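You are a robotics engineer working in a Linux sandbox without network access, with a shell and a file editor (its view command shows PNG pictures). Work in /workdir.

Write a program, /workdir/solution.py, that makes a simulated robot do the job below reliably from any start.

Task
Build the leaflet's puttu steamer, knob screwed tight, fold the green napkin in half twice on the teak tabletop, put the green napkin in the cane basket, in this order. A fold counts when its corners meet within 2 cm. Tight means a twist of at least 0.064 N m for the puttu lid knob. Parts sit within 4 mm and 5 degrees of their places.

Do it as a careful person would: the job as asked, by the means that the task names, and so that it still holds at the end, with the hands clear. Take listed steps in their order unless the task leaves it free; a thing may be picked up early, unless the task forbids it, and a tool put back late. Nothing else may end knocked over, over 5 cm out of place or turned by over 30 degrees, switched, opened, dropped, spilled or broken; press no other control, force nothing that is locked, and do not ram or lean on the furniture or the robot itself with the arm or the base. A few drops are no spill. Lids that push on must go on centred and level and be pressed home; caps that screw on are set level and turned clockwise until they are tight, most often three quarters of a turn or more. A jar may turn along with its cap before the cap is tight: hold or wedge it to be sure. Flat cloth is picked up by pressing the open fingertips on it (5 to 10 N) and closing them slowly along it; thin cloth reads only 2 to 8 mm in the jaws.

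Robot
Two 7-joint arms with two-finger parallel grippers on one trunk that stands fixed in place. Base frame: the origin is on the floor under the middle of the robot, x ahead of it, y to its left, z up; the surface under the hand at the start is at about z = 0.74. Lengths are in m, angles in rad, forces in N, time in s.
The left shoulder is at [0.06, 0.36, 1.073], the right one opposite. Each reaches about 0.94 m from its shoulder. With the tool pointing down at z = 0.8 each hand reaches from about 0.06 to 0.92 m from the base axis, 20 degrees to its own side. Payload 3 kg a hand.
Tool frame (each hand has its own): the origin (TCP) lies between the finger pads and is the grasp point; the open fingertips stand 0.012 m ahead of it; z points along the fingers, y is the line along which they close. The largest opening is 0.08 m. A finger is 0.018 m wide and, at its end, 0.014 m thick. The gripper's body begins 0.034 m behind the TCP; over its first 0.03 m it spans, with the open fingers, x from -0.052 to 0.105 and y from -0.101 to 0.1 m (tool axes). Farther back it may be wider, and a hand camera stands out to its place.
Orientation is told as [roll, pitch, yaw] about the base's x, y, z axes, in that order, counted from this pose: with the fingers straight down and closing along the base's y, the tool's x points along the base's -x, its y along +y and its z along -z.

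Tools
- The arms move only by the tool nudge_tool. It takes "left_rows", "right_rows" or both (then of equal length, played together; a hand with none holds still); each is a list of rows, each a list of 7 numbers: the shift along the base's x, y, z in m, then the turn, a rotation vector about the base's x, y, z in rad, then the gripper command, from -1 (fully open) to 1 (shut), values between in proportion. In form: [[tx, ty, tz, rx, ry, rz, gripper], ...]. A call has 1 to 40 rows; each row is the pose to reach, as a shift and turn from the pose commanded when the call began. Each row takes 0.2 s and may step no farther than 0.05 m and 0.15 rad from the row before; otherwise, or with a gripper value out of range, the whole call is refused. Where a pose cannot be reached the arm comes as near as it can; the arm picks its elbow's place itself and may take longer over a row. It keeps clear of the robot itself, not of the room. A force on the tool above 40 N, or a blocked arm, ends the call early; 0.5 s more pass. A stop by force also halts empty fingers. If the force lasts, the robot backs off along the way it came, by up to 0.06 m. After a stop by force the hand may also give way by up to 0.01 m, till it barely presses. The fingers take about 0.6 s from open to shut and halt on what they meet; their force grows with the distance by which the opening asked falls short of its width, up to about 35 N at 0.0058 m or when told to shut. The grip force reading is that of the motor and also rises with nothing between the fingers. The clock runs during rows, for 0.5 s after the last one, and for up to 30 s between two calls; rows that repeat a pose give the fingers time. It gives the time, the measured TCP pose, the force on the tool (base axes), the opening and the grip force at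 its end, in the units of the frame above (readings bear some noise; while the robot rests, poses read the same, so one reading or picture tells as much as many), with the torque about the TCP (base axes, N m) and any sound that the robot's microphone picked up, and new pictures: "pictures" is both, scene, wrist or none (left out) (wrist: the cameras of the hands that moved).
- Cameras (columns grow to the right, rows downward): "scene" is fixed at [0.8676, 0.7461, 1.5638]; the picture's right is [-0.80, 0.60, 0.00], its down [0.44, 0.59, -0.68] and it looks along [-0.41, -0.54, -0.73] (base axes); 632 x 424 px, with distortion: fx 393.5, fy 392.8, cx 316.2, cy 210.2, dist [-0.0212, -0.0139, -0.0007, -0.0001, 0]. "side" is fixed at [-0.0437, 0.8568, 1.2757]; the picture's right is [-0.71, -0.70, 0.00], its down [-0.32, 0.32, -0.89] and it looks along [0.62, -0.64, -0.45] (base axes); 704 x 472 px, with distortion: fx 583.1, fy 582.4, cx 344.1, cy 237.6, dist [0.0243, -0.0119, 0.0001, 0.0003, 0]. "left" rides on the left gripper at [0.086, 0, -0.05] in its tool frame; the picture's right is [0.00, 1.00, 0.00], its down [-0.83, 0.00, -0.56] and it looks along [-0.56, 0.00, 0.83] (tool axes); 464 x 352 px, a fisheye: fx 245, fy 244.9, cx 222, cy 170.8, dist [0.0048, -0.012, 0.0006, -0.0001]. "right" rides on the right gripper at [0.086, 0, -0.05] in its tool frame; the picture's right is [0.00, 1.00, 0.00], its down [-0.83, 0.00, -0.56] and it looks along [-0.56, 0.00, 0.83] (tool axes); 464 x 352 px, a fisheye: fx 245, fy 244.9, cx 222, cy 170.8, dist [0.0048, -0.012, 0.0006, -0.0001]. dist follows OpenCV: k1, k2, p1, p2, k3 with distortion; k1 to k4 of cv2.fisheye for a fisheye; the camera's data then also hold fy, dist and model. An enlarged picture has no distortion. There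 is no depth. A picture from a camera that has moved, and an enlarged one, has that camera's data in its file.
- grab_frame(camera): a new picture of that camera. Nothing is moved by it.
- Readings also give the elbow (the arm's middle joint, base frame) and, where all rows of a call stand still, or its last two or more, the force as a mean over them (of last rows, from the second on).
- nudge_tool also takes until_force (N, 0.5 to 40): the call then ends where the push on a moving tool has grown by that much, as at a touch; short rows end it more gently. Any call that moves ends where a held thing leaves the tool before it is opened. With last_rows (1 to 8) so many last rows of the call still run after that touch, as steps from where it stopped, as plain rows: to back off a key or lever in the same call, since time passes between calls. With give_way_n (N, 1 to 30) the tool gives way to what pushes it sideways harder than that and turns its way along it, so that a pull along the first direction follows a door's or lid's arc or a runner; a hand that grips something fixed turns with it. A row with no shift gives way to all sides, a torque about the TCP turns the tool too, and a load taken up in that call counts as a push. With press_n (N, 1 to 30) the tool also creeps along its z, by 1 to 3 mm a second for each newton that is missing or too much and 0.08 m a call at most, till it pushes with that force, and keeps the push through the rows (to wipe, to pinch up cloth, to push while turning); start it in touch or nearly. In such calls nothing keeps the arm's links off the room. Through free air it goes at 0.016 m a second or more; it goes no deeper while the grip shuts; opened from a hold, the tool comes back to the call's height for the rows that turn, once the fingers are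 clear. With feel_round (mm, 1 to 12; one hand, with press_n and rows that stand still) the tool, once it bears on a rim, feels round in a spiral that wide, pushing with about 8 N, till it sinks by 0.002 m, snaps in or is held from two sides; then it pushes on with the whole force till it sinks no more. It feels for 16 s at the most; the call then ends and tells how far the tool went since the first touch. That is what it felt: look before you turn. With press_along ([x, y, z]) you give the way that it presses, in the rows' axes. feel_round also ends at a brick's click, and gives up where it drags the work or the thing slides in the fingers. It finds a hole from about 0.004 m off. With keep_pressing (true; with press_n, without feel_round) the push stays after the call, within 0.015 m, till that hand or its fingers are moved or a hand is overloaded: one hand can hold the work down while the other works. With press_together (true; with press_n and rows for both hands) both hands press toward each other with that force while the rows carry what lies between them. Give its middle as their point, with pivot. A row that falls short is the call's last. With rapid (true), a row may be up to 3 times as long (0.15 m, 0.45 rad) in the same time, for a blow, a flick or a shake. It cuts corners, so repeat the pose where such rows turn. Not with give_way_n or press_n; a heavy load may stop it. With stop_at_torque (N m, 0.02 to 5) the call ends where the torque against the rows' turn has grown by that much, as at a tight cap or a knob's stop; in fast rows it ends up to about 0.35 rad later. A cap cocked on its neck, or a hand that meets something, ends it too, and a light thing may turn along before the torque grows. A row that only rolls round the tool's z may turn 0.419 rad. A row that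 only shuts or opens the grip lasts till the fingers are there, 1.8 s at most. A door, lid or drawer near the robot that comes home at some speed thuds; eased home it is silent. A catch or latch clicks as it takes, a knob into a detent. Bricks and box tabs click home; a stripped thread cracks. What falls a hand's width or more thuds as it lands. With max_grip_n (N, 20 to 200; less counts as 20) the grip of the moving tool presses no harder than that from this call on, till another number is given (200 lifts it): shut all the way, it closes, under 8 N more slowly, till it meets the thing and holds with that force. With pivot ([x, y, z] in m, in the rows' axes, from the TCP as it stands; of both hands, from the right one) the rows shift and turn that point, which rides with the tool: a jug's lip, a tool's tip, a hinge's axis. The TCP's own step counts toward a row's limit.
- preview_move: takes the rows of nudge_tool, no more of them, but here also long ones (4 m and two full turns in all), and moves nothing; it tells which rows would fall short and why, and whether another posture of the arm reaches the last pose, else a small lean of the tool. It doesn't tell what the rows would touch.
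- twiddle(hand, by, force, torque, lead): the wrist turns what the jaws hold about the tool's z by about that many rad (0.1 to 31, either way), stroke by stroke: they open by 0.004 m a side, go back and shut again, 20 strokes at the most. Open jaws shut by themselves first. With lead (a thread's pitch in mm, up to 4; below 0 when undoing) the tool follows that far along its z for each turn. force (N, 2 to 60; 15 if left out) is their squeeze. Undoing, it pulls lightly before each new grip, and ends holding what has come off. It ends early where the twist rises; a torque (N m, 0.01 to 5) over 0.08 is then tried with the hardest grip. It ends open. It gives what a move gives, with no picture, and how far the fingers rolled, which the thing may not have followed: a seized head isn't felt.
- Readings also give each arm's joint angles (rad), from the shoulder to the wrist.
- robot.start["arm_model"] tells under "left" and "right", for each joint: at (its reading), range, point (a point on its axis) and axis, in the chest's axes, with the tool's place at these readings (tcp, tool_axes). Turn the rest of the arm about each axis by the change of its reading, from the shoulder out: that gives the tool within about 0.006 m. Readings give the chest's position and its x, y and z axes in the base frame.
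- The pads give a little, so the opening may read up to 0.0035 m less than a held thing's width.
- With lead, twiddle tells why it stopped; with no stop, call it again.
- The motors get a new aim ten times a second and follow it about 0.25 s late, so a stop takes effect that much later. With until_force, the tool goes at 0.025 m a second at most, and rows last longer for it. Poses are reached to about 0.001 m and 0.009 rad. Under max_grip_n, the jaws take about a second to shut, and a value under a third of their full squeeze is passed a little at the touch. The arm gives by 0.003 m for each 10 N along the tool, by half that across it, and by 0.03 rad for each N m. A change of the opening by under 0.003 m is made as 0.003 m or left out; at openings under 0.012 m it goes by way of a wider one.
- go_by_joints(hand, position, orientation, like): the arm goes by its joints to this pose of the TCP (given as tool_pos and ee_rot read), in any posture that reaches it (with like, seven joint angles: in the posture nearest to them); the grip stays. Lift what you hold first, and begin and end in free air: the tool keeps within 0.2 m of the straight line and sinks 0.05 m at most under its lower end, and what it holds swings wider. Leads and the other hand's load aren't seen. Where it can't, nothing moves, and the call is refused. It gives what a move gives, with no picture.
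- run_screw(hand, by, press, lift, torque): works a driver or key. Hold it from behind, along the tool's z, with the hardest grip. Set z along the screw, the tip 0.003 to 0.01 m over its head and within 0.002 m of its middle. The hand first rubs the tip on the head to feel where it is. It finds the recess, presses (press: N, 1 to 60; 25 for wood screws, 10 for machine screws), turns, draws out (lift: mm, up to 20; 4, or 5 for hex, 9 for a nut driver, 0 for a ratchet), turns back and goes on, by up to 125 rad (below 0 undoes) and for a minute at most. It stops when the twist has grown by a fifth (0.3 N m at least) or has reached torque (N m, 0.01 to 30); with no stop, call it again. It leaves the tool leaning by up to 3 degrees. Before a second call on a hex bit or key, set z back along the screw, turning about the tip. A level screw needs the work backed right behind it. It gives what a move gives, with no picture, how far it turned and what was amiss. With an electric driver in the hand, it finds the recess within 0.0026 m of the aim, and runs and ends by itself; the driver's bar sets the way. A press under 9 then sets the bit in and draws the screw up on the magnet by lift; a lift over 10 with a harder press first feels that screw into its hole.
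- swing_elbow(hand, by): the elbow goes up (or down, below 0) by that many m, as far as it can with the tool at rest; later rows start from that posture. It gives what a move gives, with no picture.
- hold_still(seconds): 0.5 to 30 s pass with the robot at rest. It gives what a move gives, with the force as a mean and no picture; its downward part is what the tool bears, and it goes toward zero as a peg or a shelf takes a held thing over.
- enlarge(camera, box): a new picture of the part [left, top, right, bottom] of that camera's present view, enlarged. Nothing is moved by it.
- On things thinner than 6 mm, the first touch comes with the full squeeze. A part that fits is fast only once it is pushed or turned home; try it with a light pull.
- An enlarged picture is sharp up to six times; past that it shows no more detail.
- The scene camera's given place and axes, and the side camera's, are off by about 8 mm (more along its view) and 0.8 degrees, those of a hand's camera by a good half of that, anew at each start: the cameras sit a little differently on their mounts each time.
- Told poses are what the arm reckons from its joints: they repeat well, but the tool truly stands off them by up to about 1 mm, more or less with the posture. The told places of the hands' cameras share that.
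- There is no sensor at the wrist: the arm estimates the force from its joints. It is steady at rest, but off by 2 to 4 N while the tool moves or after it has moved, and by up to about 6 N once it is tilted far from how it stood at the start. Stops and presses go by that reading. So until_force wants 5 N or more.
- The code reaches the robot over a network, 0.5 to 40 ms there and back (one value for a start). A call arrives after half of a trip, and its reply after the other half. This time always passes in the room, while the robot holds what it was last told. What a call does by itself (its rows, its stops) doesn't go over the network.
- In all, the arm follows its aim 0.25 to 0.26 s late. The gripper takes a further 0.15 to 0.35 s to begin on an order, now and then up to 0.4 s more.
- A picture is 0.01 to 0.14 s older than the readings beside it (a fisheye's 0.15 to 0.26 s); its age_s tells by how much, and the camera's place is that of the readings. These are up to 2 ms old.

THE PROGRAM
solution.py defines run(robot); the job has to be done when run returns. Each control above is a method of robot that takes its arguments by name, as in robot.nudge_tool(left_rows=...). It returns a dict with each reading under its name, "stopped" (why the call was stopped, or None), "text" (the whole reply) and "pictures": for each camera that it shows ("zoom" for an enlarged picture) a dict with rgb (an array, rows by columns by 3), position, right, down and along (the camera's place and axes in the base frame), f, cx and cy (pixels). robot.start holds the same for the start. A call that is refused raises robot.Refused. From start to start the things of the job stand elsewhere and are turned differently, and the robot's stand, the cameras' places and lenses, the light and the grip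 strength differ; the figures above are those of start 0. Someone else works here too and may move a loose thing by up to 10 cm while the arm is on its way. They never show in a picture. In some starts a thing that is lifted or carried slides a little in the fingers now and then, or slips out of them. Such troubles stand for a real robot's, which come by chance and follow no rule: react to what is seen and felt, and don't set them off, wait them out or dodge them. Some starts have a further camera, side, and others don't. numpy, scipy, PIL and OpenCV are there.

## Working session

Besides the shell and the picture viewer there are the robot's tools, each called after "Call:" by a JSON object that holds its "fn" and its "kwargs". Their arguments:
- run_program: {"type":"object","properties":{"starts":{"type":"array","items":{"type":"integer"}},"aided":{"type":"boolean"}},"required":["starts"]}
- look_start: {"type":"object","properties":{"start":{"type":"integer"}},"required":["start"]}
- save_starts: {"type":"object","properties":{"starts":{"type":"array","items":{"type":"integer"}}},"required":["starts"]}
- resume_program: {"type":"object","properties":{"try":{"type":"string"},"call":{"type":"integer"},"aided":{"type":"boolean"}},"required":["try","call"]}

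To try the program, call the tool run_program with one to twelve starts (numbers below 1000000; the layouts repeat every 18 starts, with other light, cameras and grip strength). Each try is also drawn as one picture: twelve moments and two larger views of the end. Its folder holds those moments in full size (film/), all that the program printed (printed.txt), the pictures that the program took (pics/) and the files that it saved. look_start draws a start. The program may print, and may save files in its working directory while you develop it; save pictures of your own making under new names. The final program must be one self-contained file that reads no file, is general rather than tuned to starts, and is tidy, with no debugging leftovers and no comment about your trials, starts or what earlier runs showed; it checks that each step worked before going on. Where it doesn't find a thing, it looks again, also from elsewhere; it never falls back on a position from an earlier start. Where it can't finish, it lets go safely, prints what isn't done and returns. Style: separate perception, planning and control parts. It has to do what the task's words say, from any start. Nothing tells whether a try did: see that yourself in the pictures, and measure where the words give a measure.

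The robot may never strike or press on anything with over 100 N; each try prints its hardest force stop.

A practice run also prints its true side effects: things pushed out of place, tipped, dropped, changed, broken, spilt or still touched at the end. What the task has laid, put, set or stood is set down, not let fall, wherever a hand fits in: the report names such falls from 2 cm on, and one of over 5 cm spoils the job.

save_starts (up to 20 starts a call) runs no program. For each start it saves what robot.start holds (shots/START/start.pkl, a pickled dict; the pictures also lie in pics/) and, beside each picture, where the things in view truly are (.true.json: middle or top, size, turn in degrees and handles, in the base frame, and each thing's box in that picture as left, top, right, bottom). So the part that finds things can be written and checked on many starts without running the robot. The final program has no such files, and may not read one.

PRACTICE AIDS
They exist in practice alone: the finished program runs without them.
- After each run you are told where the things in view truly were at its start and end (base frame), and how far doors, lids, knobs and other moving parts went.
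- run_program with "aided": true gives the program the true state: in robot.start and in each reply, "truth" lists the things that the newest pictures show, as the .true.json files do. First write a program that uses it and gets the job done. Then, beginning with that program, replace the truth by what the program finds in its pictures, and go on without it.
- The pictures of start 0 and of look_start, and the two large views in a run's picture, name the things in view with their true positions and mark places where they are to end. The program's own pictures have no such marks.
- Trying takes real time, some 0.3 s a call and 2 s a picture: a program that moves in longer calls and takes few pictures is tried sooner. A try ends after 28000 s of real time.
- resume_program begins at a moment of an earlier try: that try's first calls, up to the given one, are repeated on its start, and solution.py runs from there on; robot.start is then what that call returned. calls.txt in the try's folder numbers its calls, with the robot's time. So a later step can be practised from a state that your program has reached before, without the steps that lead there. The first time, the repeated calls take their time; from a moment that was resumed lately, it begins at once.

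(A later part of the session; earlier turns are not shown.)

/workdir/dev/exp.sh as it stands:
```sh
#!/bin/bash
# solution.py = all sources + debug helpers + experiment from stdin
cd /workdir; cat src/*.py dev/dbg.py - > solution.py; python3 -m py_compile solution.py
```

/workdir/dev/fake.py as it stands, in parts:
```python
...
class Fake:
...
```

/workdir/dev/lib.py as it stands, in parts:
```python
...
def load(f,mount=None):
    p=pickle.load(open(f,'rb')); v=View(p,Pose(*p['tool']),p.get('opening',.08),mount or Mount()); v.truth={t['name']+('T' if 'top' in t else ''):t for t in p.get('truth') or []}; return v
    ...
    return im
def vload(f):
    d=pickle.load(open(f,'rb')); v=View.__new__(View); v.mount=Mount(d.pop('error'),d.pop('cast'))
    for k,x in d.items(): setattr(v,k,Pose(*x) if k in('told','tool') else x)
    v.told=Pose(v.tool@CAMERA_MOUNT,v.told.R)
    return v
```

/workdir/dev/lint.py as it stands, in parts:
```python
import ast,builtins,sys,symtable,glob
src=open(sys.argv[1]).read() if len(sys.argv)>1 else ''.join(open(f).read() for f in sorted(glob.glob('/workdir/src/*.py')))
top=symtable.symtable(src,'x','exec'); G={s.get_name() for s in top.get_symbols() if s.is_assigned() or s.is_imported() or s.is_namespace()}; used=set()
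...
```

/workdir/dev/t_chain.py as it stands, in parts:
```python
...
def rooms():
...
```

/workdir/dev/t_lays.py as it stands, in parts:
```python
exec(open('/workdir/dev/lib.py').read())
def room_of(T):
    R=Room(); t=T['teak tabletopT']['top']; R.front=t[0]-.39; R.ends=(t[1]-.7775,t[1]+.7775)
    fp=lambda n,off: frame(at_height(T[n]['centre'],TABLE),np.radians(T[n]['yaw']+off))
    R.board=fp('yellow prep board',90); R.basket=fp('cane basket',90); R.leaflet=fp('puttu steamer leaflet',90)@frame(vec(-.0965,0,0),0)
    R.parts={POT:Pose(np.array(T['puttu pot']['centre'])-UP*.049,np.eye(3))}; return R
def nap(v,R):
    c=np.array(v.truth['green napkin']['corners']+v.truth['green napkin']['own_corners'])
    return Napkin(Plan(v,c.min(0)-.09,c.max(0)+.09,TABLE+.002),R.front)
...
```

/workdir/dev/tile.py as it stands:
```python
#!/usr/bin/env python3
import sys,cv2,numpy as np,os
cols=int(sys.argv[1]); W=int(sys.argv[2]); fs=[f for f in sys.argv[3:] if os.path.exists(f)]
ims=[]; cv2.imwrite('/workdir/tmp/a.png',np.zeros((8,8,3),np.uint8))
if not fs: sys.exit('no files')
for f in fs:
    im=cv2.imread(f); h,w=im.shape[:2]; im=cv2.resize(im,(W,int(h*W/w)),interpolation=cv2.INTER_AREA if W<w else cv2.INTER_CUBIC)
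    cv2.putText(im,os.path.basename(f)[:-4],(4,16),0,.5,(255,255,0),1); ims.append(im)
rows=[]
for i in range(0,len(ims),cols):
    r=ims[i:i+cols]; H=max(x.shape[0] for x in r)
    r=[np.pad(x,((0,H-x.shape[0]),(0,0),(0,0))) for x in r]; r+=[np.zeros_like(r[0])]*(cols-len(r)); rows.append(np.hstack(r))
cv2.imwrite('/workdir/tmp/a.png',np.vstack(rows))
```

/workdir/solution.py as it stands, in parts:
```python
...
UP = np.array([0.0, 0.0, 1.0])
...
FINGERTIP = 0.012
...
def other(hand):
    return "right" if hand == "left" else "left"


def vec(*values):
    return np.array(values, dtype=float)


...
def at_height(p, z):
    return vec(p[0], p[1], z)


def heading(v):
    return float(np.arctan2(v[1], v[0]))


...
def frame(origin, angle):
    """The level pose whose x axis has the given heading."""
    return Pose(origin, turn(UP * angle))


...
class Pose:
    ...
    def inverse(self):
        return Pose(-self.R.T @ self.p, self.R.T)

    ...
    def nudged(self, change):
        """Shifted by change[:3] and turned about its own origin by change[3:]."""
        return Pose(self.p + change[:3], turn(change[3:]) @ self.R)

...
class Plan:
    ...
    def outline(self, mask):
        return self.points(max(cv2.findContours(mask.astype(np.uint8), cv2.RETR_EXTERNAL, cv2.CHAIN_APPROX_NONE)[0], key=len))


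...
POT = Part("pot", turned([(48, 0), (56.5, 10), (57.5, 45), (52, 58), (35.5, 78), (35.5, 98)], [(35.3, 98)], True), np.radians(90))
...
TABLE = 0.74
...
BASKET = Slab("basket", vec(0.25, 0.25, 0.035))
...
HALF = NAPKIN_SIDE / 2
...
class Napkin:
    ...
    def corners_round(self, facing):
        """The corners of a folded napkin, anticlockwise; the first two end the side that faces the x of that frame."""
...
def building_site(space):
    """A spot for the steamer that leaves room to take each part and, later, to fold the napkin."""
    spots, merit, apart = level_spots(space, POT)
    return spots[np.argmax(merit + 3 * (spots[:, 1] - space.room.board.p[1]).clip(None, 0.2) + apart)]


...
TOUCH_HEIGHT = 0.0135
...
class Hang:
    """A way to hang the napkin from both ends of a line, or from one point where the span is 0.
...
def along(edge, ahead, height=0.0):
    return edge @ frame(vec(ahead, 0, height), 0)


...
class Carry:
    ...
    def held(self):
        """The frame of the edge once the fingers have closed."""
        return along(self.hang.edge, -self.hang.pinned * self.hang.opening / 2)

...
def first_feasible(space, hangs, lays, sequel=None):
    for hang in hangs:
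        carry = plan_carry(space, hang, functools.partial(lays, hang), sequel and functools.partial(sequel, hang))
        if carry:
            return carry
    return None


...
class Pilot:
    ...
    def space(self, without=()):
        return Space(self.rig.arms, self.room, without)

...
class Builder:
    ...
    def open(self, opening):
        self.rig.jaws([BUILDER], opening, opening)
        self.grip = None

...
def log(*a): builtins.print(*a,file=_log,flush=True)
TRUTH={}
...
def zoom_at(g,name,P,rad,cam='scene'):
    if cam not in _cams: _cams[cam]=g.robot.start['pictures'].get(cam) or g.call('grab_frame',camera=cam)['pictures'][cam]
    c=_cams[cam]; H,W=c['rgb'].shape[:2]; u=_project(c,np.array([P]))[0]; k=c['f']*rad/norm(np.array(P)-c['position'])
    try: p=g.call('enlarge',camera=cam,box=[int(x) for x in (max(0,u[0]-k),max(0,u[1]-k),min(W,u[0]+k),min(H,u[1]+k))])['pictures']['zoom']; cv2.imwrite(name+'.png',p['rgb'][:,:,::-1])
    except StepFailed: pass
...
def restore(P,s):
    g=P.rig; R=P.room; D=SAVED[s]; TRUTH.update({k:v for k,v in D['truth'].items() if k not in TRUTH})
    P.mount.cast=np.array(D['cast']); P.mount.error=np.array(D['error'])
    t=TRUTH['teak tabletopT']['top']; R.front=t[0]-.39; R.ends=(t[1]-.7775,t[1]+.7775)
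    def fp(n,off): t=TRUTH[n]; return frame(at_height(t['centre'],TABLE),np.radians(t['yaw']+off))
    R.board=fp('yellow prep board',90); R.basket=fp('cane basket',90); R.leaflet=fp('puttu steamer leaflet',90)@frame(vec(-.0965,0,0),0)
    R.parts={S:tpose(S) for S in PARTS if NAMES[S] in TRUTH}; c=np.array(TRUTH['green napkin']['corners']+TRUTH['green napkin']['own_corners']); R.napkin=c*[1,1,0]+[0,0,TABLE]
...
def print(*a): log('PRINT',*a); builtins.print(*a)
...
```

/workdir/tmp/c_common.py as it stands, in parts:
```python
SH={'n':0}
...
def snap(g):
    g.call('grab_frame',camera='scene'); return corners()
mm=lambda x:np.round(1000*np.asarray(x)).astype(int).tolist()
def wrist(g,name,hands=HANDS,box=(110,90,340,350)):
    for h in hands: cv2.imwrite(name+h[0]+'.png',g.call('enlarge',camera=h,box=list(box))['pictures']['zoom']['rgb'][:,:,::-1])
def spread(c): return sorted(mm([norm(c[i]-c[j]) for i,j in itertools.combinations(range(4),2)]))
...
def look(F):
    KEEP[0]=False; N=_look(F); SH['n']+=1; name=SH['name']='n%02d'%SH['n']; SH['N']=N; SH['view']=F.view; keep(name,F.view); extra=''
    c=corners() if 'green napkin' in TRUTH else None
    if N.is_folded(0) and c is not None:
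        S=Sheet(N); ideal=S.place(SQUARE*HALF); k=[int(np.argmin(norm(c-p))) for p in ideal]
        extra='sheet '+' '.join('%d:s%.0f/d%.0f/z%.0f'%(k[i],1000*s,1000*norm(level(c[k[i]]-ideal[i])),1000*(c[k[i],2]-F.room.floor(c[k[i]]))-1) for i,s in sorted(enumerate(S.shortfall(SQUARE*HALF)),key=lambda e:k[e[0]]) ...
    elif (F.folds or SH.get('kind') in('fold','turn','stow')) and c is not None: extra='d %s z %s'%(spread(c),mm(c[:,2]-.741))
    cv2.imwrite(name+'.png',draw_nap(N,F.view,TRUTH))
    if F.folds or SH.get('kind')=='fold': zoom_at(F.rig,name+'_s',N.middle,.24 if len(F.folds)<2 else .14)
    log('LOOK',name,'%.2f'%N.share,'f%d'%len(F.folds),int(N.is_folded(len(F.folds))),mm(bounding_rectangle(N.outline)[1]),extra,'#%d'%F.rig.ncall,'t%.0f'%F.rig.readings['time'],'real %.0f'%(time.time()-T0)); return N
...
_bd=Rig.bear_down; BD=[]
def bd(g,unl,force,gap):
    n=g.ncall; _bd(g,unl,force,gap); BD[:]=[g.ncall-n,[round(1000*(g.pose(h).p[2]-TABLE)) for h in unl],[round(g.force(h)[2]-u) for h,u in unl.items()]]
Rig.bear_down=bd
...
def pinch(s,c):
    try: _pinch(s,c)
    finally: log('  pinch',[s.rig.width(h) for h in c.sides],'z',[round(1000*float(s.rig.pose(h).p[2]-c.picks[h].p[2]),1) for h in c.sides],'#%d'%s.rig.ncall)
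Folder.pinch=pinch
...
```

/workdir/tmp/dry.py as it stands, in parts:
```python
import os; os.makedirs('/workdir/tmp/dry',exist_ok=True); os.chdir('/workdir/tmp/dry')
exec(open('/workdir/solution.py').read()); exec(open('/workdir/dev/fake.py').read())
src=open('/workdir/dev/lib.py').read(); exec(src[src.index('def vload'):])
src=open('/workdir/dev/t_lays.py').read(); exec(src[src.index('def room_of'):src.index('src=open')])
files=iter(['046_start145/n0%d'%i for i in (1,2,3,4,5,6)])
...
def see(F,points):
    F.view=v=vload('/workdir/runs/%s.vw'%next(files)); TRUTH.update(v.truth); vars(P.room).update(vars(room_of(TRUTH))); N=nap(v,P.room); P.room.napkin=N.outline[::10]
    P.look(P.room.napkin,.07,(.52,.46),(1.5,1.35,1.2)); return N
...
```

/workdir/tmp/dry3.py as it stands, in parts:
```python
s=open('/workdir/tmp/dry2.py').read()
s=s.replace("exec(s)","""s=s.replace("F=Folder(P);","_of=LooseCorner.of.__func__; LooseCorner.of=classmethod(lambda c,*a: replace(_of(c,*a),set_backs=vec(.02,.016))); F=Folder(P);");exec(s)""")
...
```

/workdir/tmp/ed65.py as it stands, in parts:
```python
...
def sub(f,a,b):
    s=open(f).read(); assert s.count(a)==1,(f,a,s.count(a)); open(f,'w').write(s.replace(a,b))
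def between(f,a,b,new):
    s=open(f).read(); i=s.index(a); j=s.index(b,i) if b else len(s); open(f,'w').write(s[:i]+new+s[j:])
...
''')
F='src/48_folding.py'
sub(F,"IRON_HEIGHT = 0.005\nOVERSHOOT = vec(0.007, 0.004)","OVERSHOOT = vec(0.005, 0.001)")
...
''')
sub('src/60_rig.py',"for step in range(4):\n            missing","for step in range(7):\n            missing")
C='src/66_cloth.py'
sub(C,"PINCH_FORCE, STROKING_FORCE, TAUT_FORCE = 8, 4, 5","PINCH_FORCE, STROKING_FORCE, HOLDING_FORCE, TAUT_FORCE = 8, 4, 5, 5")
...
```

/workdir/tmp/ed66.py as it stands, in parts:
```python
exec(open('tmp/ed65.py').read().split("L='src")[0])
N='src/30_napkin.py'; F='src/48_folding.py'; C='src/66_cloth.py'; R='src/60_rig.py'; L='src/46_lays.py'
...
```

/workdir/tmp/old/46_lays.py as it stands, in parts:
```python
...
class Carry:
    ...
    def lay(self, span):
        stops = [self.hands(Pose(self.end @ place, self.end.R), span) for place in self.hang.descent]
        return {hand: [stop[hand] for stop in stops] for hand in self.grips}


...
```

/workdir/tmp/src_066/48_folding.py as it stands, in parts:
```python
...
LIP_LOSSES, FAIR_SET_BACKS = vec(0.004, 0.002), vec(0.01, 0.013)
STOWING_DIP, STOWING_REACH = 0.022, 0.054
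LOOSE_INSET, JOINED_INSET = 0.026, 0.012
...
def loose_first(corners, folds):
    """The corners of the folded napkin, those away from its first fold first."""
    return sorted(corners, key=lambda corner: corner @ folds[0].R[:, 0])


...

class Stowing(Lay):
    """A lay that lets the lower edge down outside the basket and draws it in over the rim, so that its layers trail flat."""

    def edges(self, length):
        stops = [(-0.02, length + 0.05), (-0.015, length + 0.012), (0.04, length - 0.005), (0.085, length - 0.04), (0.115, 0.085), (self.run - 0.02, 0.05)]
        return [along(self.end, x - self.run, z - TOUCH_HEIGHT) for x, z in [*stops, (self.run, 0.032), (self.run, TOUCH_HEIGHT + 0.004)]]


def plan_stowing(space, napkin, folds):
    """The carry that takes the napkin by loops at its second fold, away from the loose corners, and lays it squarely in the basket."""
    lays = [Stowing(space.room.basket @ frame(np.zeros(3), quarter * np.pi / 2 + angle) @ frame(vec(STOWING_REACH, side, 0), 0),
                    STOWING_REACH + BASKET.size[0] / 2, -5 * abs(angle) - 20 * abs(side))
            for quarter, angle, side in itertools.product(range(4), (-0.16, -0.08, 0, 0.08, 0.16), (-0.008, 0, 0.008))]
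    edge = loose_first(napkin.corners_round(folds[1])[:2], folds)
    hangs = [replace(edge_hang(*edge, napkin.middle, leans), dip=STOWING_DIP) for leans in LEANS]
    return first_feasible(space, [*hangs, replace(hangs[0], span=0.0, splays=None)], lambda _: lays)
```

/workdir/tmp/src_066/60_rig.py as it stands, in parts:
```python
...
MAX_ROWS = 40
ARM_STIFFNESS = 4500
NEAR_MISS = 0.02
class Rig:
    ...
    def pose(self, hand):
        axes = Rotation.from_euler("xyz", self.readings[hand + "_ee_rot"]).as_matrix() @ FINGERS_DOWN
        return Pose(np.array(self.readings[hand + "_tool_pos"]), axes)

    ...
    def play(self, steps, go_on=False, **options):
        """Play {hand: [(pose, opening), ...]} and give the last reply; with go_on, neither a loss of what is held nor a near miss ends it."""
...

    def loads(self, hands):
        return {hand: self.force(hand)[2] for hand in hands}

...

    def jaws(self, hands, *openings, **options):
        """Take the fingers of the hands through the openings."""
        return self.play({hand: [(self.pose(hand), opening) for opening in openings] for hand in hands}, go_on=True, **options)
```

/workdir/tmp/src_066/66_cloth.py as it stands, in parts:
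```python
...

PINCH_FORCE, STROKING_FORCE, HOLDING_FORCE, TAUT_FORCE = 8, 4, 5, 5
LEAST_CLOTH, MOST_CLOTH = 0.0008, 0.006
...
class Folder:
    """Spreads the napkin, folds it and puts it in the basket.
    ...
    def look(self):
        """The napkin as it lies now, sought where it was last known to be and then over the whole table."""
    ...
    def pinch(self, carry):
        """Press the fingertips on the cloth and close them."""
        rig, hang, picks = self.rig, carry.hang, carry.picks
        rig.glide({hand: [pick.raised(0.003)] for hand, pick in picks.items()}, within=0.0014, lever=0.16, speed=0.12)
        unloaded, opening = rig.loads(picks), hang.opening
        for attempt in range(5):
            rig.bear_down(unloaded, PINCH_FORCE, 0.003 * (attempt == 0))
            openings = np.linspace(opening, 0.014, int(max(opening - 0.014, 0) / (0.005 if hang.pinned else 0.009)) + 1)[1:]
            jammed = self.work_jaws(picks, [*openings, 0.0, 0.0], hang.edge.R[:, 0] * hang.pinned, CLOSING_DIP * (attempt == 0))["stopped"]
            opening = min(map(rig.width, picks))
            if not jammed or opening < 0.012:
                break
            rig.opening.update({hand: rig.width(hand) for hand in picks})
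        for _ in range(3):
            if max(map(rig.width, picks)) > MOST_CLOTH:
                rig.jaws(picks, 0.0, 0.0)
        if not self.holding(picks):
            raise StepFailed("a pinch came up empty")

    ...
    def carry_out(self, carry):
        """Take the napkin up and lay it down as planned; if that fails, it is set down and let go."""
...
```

```bash
cd /workdir; sed -n 176,179p runs/066_start234/calls.txt; grep -n 'BASKET\b' src/2*.py | head; grep -n 'loads(\|bear_down' src/*.py; cat > tmp/ed67.py <<'E'
exec(open('tmp/ed65.py').read().split("L='src")[0])
G='src/48_folding.py'; R='src/60_rig.py'; C='src/66_cloth.py'
sub(G,"STOWING_DIP, STOWING_REACH = 0.022, 0.054","DIAGONAL = HALF * np.sqrt(2)\nTIP_LOOP, TIP_OPENING, TIP_DIP, TIP_LEAD = 0.05, 0.06, 0.036, 0.008")
s=open(G).read(); i=s.index("class Stowing(Lay)")
s=s[:i]+'''class Stowing(Lay):
    """A lay that lets the lowest corner down outside the basket and draws it in over the rim, so that the layers trail flat."""

    def edges(self, length):
        stops = [(-0.02, length + 0.05), (-0.015, length + 0.012), (0.04, length - 0.005), (0.085, length - 0.03), (0.14, length - 0.08)]
        stops += [(self.run - 0.05, 0.07), (self.run - 0.02, 0.045), (self.run, 0.03), (self.run, TOUCH_HEIGHT + 0.004)]
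        return [along(self.end, x - self.run, z - TOUCH_HEIGHT) for x, z in stops]


def plan_stowing(space, napkin, folds):
    """The carry that takes the napkin by its closed corner, where the layers are tied together, and draws it cornerwise into the basket."""
    corners, reach = napkin.corners_round(folds[1]), DIAGONAL / 2 - TIP_LOOP + TIP_LEAD
    closed, loose = loose_first(corners[:2], folds)[1], loose_first(corners[2:], folds)[0]
    lays = [Stowing(along(space.room.basket @ frame(np.zeros(3), angle), reach), reach + 0.69 * BASKET.size[0]) for angle in np.pi * np.arange(0.25, 2, 0.5)]
    edge = along(frame(at_height(closed, TABLE), heading(closed - loose)), TIP_OPENING / 2 - TIP_LOOP)
    hangs = [Hang(edge, 0.0, DIAGONAL - TIP_LOOP, DIAGONAL, opening=TIP_OPENING, dip=TIP_DIP, splays=(splay, splay), pinned=True)
             for splay in (0.0, 0.15, -0.15, 0.3, -0.3)]
    return first_feasible(space, hangs, lambda _: lays)


'''
open(G,'w').write(s)
between(R,"    def loads(self","    def jaws(self",'''    def load(self, hand):
        """The upward force on the fingertips, and the torque that tips the hand from one of them onto the other."""
        force, tool = self.force(hand), self.pose(hand)
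        torque = self.readings[hand + "_wrist_torque"] - np.cross(FINGERTIP * tool.R[:, 2], force)
        return vec(force[2], torque @ tool.R[:, 0])

    def loads(self, hands):
        return {hand: self.load(hand) for hand in hands}

    def bear_down(self, unloaded, force, gap, evenly=False):
        """Press the fingertips, which stand over a surface by about the gap, on it till the loads {hand: load} have grown by that force.

        Evenly, the hands also tip till both of their fingers bear.
        """
        for step in range(9):
            missing = {hand: (vec(force, 0) - self.load(hand) + idle) * (1, evenly) for hand, idle in unloaded.items()}
            if (np.abs(list(missing.values())) < (min(0.35 * force, 3), EVEN_LEVER * force)).all():
                return
            steps = {}
            for hand, (push, torque) in missing.items():
                tool, depth = self.pose(hand), np.clip(push / ARM_STIFFNESS, -0.002, 0.002) + gap * (step == 0)
                steps[hand] = [(tool.nudged(np.r_[-depth * UP, -torque / WRIST_STIFFNESS * tool.R[:, 0]]), self.opening[hand])]
            self.play(steps, go_on=True)

''')
sub(R,"ARM_STIFFNESS = 4500","ARM_STIFFNESS, WRIST_STIFFNESS = 4500, 40\nEVEN_LEVER = 0.012")
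sub(C,"rig.bear_down(unloaded, PINCH_FORCE, 0.003 * (attempt == 0))","rig.bear_down(unloaded, PINNING_FORCE if hang.pinned else PINCH_FORCE, 0.003 * (attempt == 0), evenly=hang.pinned)")
sub(C,"PINCH_FORCE, STROKING_FORCE, HOLDING_FORCE, TAUT_FORCE = 8, 4, 5, 5","PINCH_FORCE, PINNING_FORCE, STROKING_FORCE, HOLDING_FORCE, TAUT_FORCE = 8, 12, 4, 5, 5")
E
python tmp/ed67.py; grep -n 'def nudged' -A4 src/00*.py
python - <<'E'
import re
s=open('/workdir/tmp/c_common.py').read()
s=s.replace("""def bd(g,unl,force,gap):
    n=g.ncall; _bd(g,unl,force,gap); BD[:]=[g.ncall-n,[round(1000*(g.pose(h).p[2]-TABLE)) for h in unl],[round(g.force(h)[2]-u) for h,u in unl.items()]]""",
"""def bd(g,unl,force,gap,**k):
    n=g.ncall; _bd(g,unl,force,gap,**k); BD[:]=[g.ncall-n,[round(1000*(g.pose(h).p[2]-TABLE)) for h in unl],[np.round(g.load(h)-u,2).tolist() for h,u in unl.items()],[round(float(g.pose(h).R[2,1]),3) for h in unl]]""")
s=s.replace("""for h in c.sides],'#%d'%s.rig.ncall)""","""for h in c.sides],*(BD if c.hang.pinned else []),'#%d'%s.rig.ncall)""")
open('/workdir/tmp/c_common.py','w').write(s)
E
cat > tmp/mk_res.py <<'E'
import sys,pickle,glob,json
d=sys.argv[1]; f=sys.argv[2]; v=pickle.load(open('runs/%s/%s.vw'%(d,f),'rb'))
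R=pickle.load(open('tmp/rooms.pkl','rb'))[int(d.split('start')[1])%18]
T={**R,**v['truth']}
print('SAVED={0:%r}'%json.loads(json.dumps({'truth':T,'cast':list(map(float,v['cast'])),'error':list(map(float,v['error']))})))
E
python tmp/mk_res.py 066_start234 n07 > tmp/sv234.py; head -c 300 tmp/sv234.py
cat > tmp/e_r1.py <<'E'
REF={}
def st(F,tag,fr=None):
    c=snap(F.rig); fr=fr or REF['f']; q=fr.inverse()@c
    log(tag,*['(%d,%d,%d)'%tuple(mm(x)) for x in q],'d',spread(c),'#%d'%F.rig.ncall,'real %.0f'%(time.time()-T0))
_pin2=Folder.pinch
def pin2(F,C):
    REF['f']=along(C.held,-C.hang.length); st(F,'  before'); _pin2(F,C); st(F,'  pinched'); wrist(F.rig,SH['name']+'_p',list(C.sides)); zoom_at(F.rig,SH['name']+'_q',C.held.p,.12)
Folder.pinch=pin2
_low2=Folder.lower
def low2(F,C,D):
    st(F,'  hangs',along(C.lay.edges(C.hang.length)[0],0,-C.hang.length)); _low2(F,C,D); REF['f']=along(C.lay.end,-C.hang.length); st(F,'  laid')
Folder.lower=low2
@guarded
def run(P):
    restore(P,0); g=P.rig; R=P.room; F=Folder(P); c=snap(g); R.parts[POT]=Pose(building_site(P.space()),np.eye(3)) if 0 else R.parts[POT]; N=F.look()
    F.folds=[frame(N.middle,np.radians(75)),frame(N.middle,np.radians(-14.5))]; F.margins=[.03]*3
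    C=plan_stowing(P.space(),N,F.folds); F.carry_out(C); st(F,'  free')
    F.folds=[C.lay.end@C.hang.edge.inverse()@f for f in F.folds]; F.look()
E
cat tmp/sv234.py tmp/c_common.py tmp/e_r1.py | dev/exp.sh; python dev/lint.py solution.py | grep UNDEF
cat > tmp/dry4.py <<'E'
import os,sys; os.chdir('/workdir/tmp/dry')
exec(open('/workdir/solution.py').read()); exec(open('/workdir/dev/fake.py').read())
src=open('/workdir/dev/lib.py').read(); exec(src[src.index('def vload'):])
src=open('/workdir/dev/t_lays.py').read(); exec(src[src.index('def room_of'):src.index('src=open')])
def see(F,points):
    F.view=v=vload('/workdir/runs/%s.vw'%sys.argv[1]); TRUTH.update(v.truth); N=nap(v,F.room); F.room.napkin=N.outline[::10]; return N
Folder.see=see
run(Fake(0)); builtins.print(open('log.txt').read())
E
python tmp/dry4.py 066_start234/n07 | grep -v '^  #'
```

```text
176 319.6 s enlarge
177 319.8 s enlarge
178 323.2 s go_by_joints
179 324.2 s hold_still
src/20_shapes.py:141:BASKET = Slab("basket", vec(0.25, 0.25, 0.035))
src/24_room.py:20:        return np.zeros(points.shape[:-1], bool) if self.basket is None else BASKET.covers(self.basket.inverse() @ points, margin)
src/24_room.py:45:            clouds.append(self.basket @ subdivided(BASKET.corners, 0.006)[0])
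src/24_room.py:86:    return find_slab(BASKET, view, 0.09, 0.34)
src/60_rig.py:105:    def loads(self, hands):
src/60_rig.py:108:    def bear_down(self, unloaded, force, gap):
src/66_cloth.py:75:        unloaded, opening = rig.loads(picks), hang.opening
src/66_cloth.py:77:            rig.bear_down(unloaded, PINCH_FORCE, 0.003 * (attempt == 0))
src/66_cloth.py:106:            rig.bear_down(rig.loads(hands), STROKING_FORCE, 0.003)
src/66_cloth.py:125:        rig.bear_down(rig.loads(sides), HOLDING_FORCE, 0.002)
108:    def nudged(self, change):
109-        """Shifted by change[:3] and turned about its own origin by change[3:]."""
110-        return Pose(self.p + change[:3], turn(change[3:]) @ self.R)
111-
112-    def blend(self, goal, share):
SAVED={0:{'truth': {'puttu pot': {'name': 'puttu pot', 'centre': [0.541, 0.691, 0.789], 'size': [0.115, 0.115, 0.098], 'yaw': -25.0, 'tilt': 0, 'foot_top_z': [0.74, 0.838]}, 'steam nozzle': {'name': 'steam nozzle', 'centre': [0.374, 0.277, 0.772], 'size': [0.08, 0.08, 0.044], 'yaw': 92.0, 'tilt': 0,UNDEFINED KEEP in look 3052
Traceback (most recent call last):
  File "<string>", line 3005, in run
  File "<string>", line 3145, in run
  File "<string>", line 3112, in look2
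  File "<string>", line 3053, in look
NameError: name 'KEEP' is not defined

end t 0.0 real 0
```

```bash
cd /workdir; sed -i 's/KEEP\[0\]=False; N=_look/N=_look/' tmp/c_common.py; cat tmp/sv234.py tmp/c_common.py tmp/e_r1.py | dev/exp.sh; python dev/lint.py solution.py | grep UNDEF; python tmp/dry4.py 066_start234/n07 | grep -v '^  #'; grep nudge tmp/dry/trace.txt | cut -c1-170 | tail -12
```

```text
LOOK n01 0.25 f0 0 [183, 181]  #1 t0 real 0
 PLAN stow span 0.000 26>37 [258, -257] run 0.26 (0.0, 0.0) r
  before (9,2,4) (13,5,1) (18,-4,17) (8,4,7) d [3, 7, 8, 16, 17, 19] #5 real 0
  pinch [0.002] z [-18.0] 9 [-4] [[0.0, 0.0]] [0.036] #16
  pinched (9,2,4) (13,5,1) (18,-4,17) (8,4,7) d [3, 7, 8, 16, 17, 19] #17 real 1
  hangs (264,336,-32) (269,338,-35) (271,327,-19) (264,337,-29) d [3, 7, 8, 16, 17, 19] #22 real 1
  held [0.002] [0.002]
  laid (191,336,4) (196,338,1) (198,327,17) (190,337,7) d [3, 7, 8, 16, 17, 19] #25 real 1
  free (191,336,4) (196,338,1) (198,327,17) (190,337,7) d [3, 7, 8, 16, 17, 19] #29 real 1
LOOK n02 0.25 f2 1 [183, 181] d [3, 7, 8, 16, 17, 19] z [3, 0, 16, 6] #30 t34 real 1
   back [2, -2] true 0(1,4,3) 1(2,10,0) 2(12,6,16) 3(0,5,6) xy 12 3d 19
end t 34.0 real 1

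#11 t=9.7 nudge_tool play bear_down<bd<pinch<pinch<pin2 {'right_rows': 1} r p [0.5446693362797979, 0.09979622407088502, 0.743896] r [0.03600000000000003, 0.0, 2.022327425
#12 t=10.4 nudge_tool play bear_down<bd<pinch<pinch<pin2 {'right_rows': 1} r p [0.5446693362797979, 0.09979622407088502, 0.741896] r [0.03600000000000003, 0.0, 2.02232742
#13 t=11.1 nudge_tool play bear_down<bd<pinch<pinch<pin2 {'right_rows': 1} r p [0.5446693362797979, 0.09979622407088502, 0.739896] r [0.03600000000000003, 0.0, 2.02232742
#14 t=11.8 nudge_tool play bear_down<bd<pinch<pinch<pin2 {'right_rows': 1} r p [0.5446693362797979, 0.09979622407088502, 0.737896] r [0.03600000000000003, 0.0, 2.02232742
#15 t=12.5 nudge_tool play bear_down<bd<pinch<pinch<pin2 {'right_rows': 1} r p [0.5446693362797979, 0.09979622407088502, 0.735896] r [0.03600000000000003, 0.0, 2.02232742
#16 t=15.2 nudge_tool play work_jaws<pinch<pinch<pin2<carry_out {'right_rows': 11} r p [0.5176759341132633, 0.08670591317023313, 0.735896] r [0.050999999999999934, 0.0, 2
#20 t=23.7 nudge_tool play follow<carry_out<carry_out<run<run {'right_rows': 40} r p [0.34361323315640063, -0.3877628567194712, 0.9985258697985856] r [0.25816788579603744
#21 t=25.4 nudge_tool play follow<carry_out<carry_out<run<run {'right_rows': 6} r p [0.3316076748562366, -0.42358940786676763, 0.999954441227157] r [0.27883949862275337, 
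#24 t=30.1 nudge_tool play follow<lower<lower_<low2<carry_out {'right_rows': 21} r p [0.5534520243915013, -0.2564176997820489, 0.762896] r [0.03600000000000003, 0.0, 2.21
#26 t=31.8 nudge_tool play work_jaws<smooth_out<carry_out<carry_out<run {'right_rows': 6} r p [0.5710220056125418, -0.24317776927270388, 0.762896] r [0.03600000000000003,
#27 t=32.9 nudge_tool play follow<let_go<withdraw<carry_out<carry_out {'right_rows': 3} r p [0.5710220056125418, -0.24317776927270388, 0.8078960000000001] r [0.0360000000
#28 t=34.0 nudge_tool play follow<withdraw<carry_out<carry_out<run {'right_rows': 3} r p [0.5950946065386237, -0.2751231896745956, 0.887896] r [0.03600000000000003, 0.0, 
```

Call:
{"fn": "resume_program", "kwargs": {"try": "066_start234", "call": 177, "aided": true}}

```text
start 234: the program ran to its end; ended at 363 s after 32 calls; force stops 0; side effects: none; picture: runs/067_start234/film.png
truly, at the start (base frame, m): puttu pot middle [0.541, 0.308, 0.799], turned -25.0 degrees; steam nozzle middle [0.374, 0.277, 0.772], turned 92.0 degrees; sieve disc middle [0.659, 0.395, 0.764], turned 101.0 degrees; puttu cup lid middle [0.564, 0.476, 0.77], turned -167.0 degrees; puttu cup middle [0.405, 0.494, 0.781], turned 59.0 degrees; puttu lid knob middle [0.397, 0.352, 0.759], turned -100.0 degrees; green napkin middle [0.493, -0.022, 0.764], its own corners [[0.524, -0.028, 0.741], [0.47, 0.064, 0.741], [0.427, 0.028, 0.757], [0.575, -0.16, 0.754]], 18% lying open; teak tabletop top [0.685, 0.003, 0.74], turned -90.0 degrees; cane basket top [0.485, -0.308, 0.745], turned -98.0 degrees; yellow prep board middle [0.497, 0.361, 0.745], turned -88.0 degrees; cane basket middle [0.485, -0.308, 0.757], turned -98.0 degrees; puttu steamer leaflet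 middle [0.845, 0.402, 0.873], turned -75.0 degrees
truly, at the end (base frame, m): puttu pot middle [0.541, 0.691, 0.789], turned -25.0 degrees; steam nozzle middle [0.374, 0.277, 0.772], turned 92.0 degrees; sieve disc middle [0.659, 0.395, 0.764], turned 101.0 degrees; puttu cup lid middle [0.564, 0.476, 0.77], turned -167.0 degrees; puttu cup middle [0.405, 0.494, 0.781], turned 59.0 degrees; puttu lid knob middle [0.397, 0.352, 0.759], turned -100.0 degrees; green napkin middle [0.489, -0.316, 0.75], its own corners [[0.391, -0.383, 0.746], [0.396, -0.37, 0.746], [0.407, -0.399, 0.747], [0.395, -0.396, 0.746]], 26% lying open; teak tabletop top [0.685, 0.003, 0.74], turned -90.0 degrees; cane basket top [0.485, -0.308, 0.745], turned -98.0 degrees; cane basket middle [0.485, -0.308, 0.757], turned -98.0 degrees
```

```bash
cd /workdir; d=$(ls -d runs/067*); grep -v '^  #' $d/log.txt; grep 'bear_down\|work_jaws' $d/trace.txt | cut -d' ' -f1,2,8- | cut -c1-170; ls $d; python dev/tile.py 3 520 $d/n01_p?.png $d/n01_q.png $d/n01_h.png $d/n02.png $d/n02_s.png
```

```text
LOOK n01 0.25 f0 0 [183, 181]  #5 t322 real 834
 PLAN stow span 0.000 26>37 [258, -257] run 0.26 (0.0, 0.0) r
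  before (8,2,4) (13,5,1) (17,-4,17) (8,4,7) d [3, 7, 8, 16, 17, 19] #9 real 846
  pinch [0.0048] z [0.1] 2 [14] [[9.0, 0.06]] [0.031] #13
  pinched (11,2,4) (15,6,1) (19,-4,17) (9,4,7) d [4, 6, 8, 16, 17, 19] #14 real 875
  hangs (34,3,-5) (32,2,-6) (-10,-1,0) (28,-2,-2) d [2, 6, 8, 38, 42, 43] #20 real 945
  held [0.0045] [0.0045]
  laid (-2,-4,6) (11,4,6) (1,-26,7) (-6,-17,6) d [11, 14, 15, 22, 27, 32] #23 real 984
  free (-1,-3,6) (11,4,6) (2,-26,7) (-6,-16,6) d [12, 14, 14, 23, 26, 31] #27 real 999
LOOK n02 0.25 f2 1 [187, 187] d [12, 14, 14, 23, 26, 31] z [5, 5, 6, 5] #32 t363 real 1009
   back [15, 42] true 0(1,16,0) 1(6,30,0) 2(17,1,1) 3(5,4,0) xy 31 3d 31
end t 362.7 real 1010
#11 t=332.7 r p [0.5447, 0.1008, 0.7537] r [0.033, 0.0, 2.025] w 0.0597 gf 0.0 F [0.1, -2.1, 6.6] T [0.04, 0.13, 0.26] 
#12 t=333.4 r p [0.5448, 0.1009, 0.7536] r [0.031, 0.0, 2.025] w 0.0594 gf 0.1 F [-1.7, -3.6, 10.8] T [0.04, 0.11, 0.26] 
#13 t=336.1 r p [0.5194, 0.0888, 0.754] r [0.051, -0.003, 2.023] w 0.0048 gf 8.2 F [3.2, 0.1, 9.3] T [0.06, 0.26, 0.19] 
#24 t=353.0 r p [0.5706, -0.2432, 0.7634] r [0.032, -0.004, 2.218] w 0.0435 gf 0.0 F [-1.5, -0.4, 0.5] T [0.04, -0.17, 0.31] 
calls.txt
film
film.png
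log.txt
n01.png
n01.vw
n01_h.png
n01_pr.png
n01_q.png
n02.png
n02.vw
n02_s.png
pics
printed.txt
solution.py
trace.txt
```

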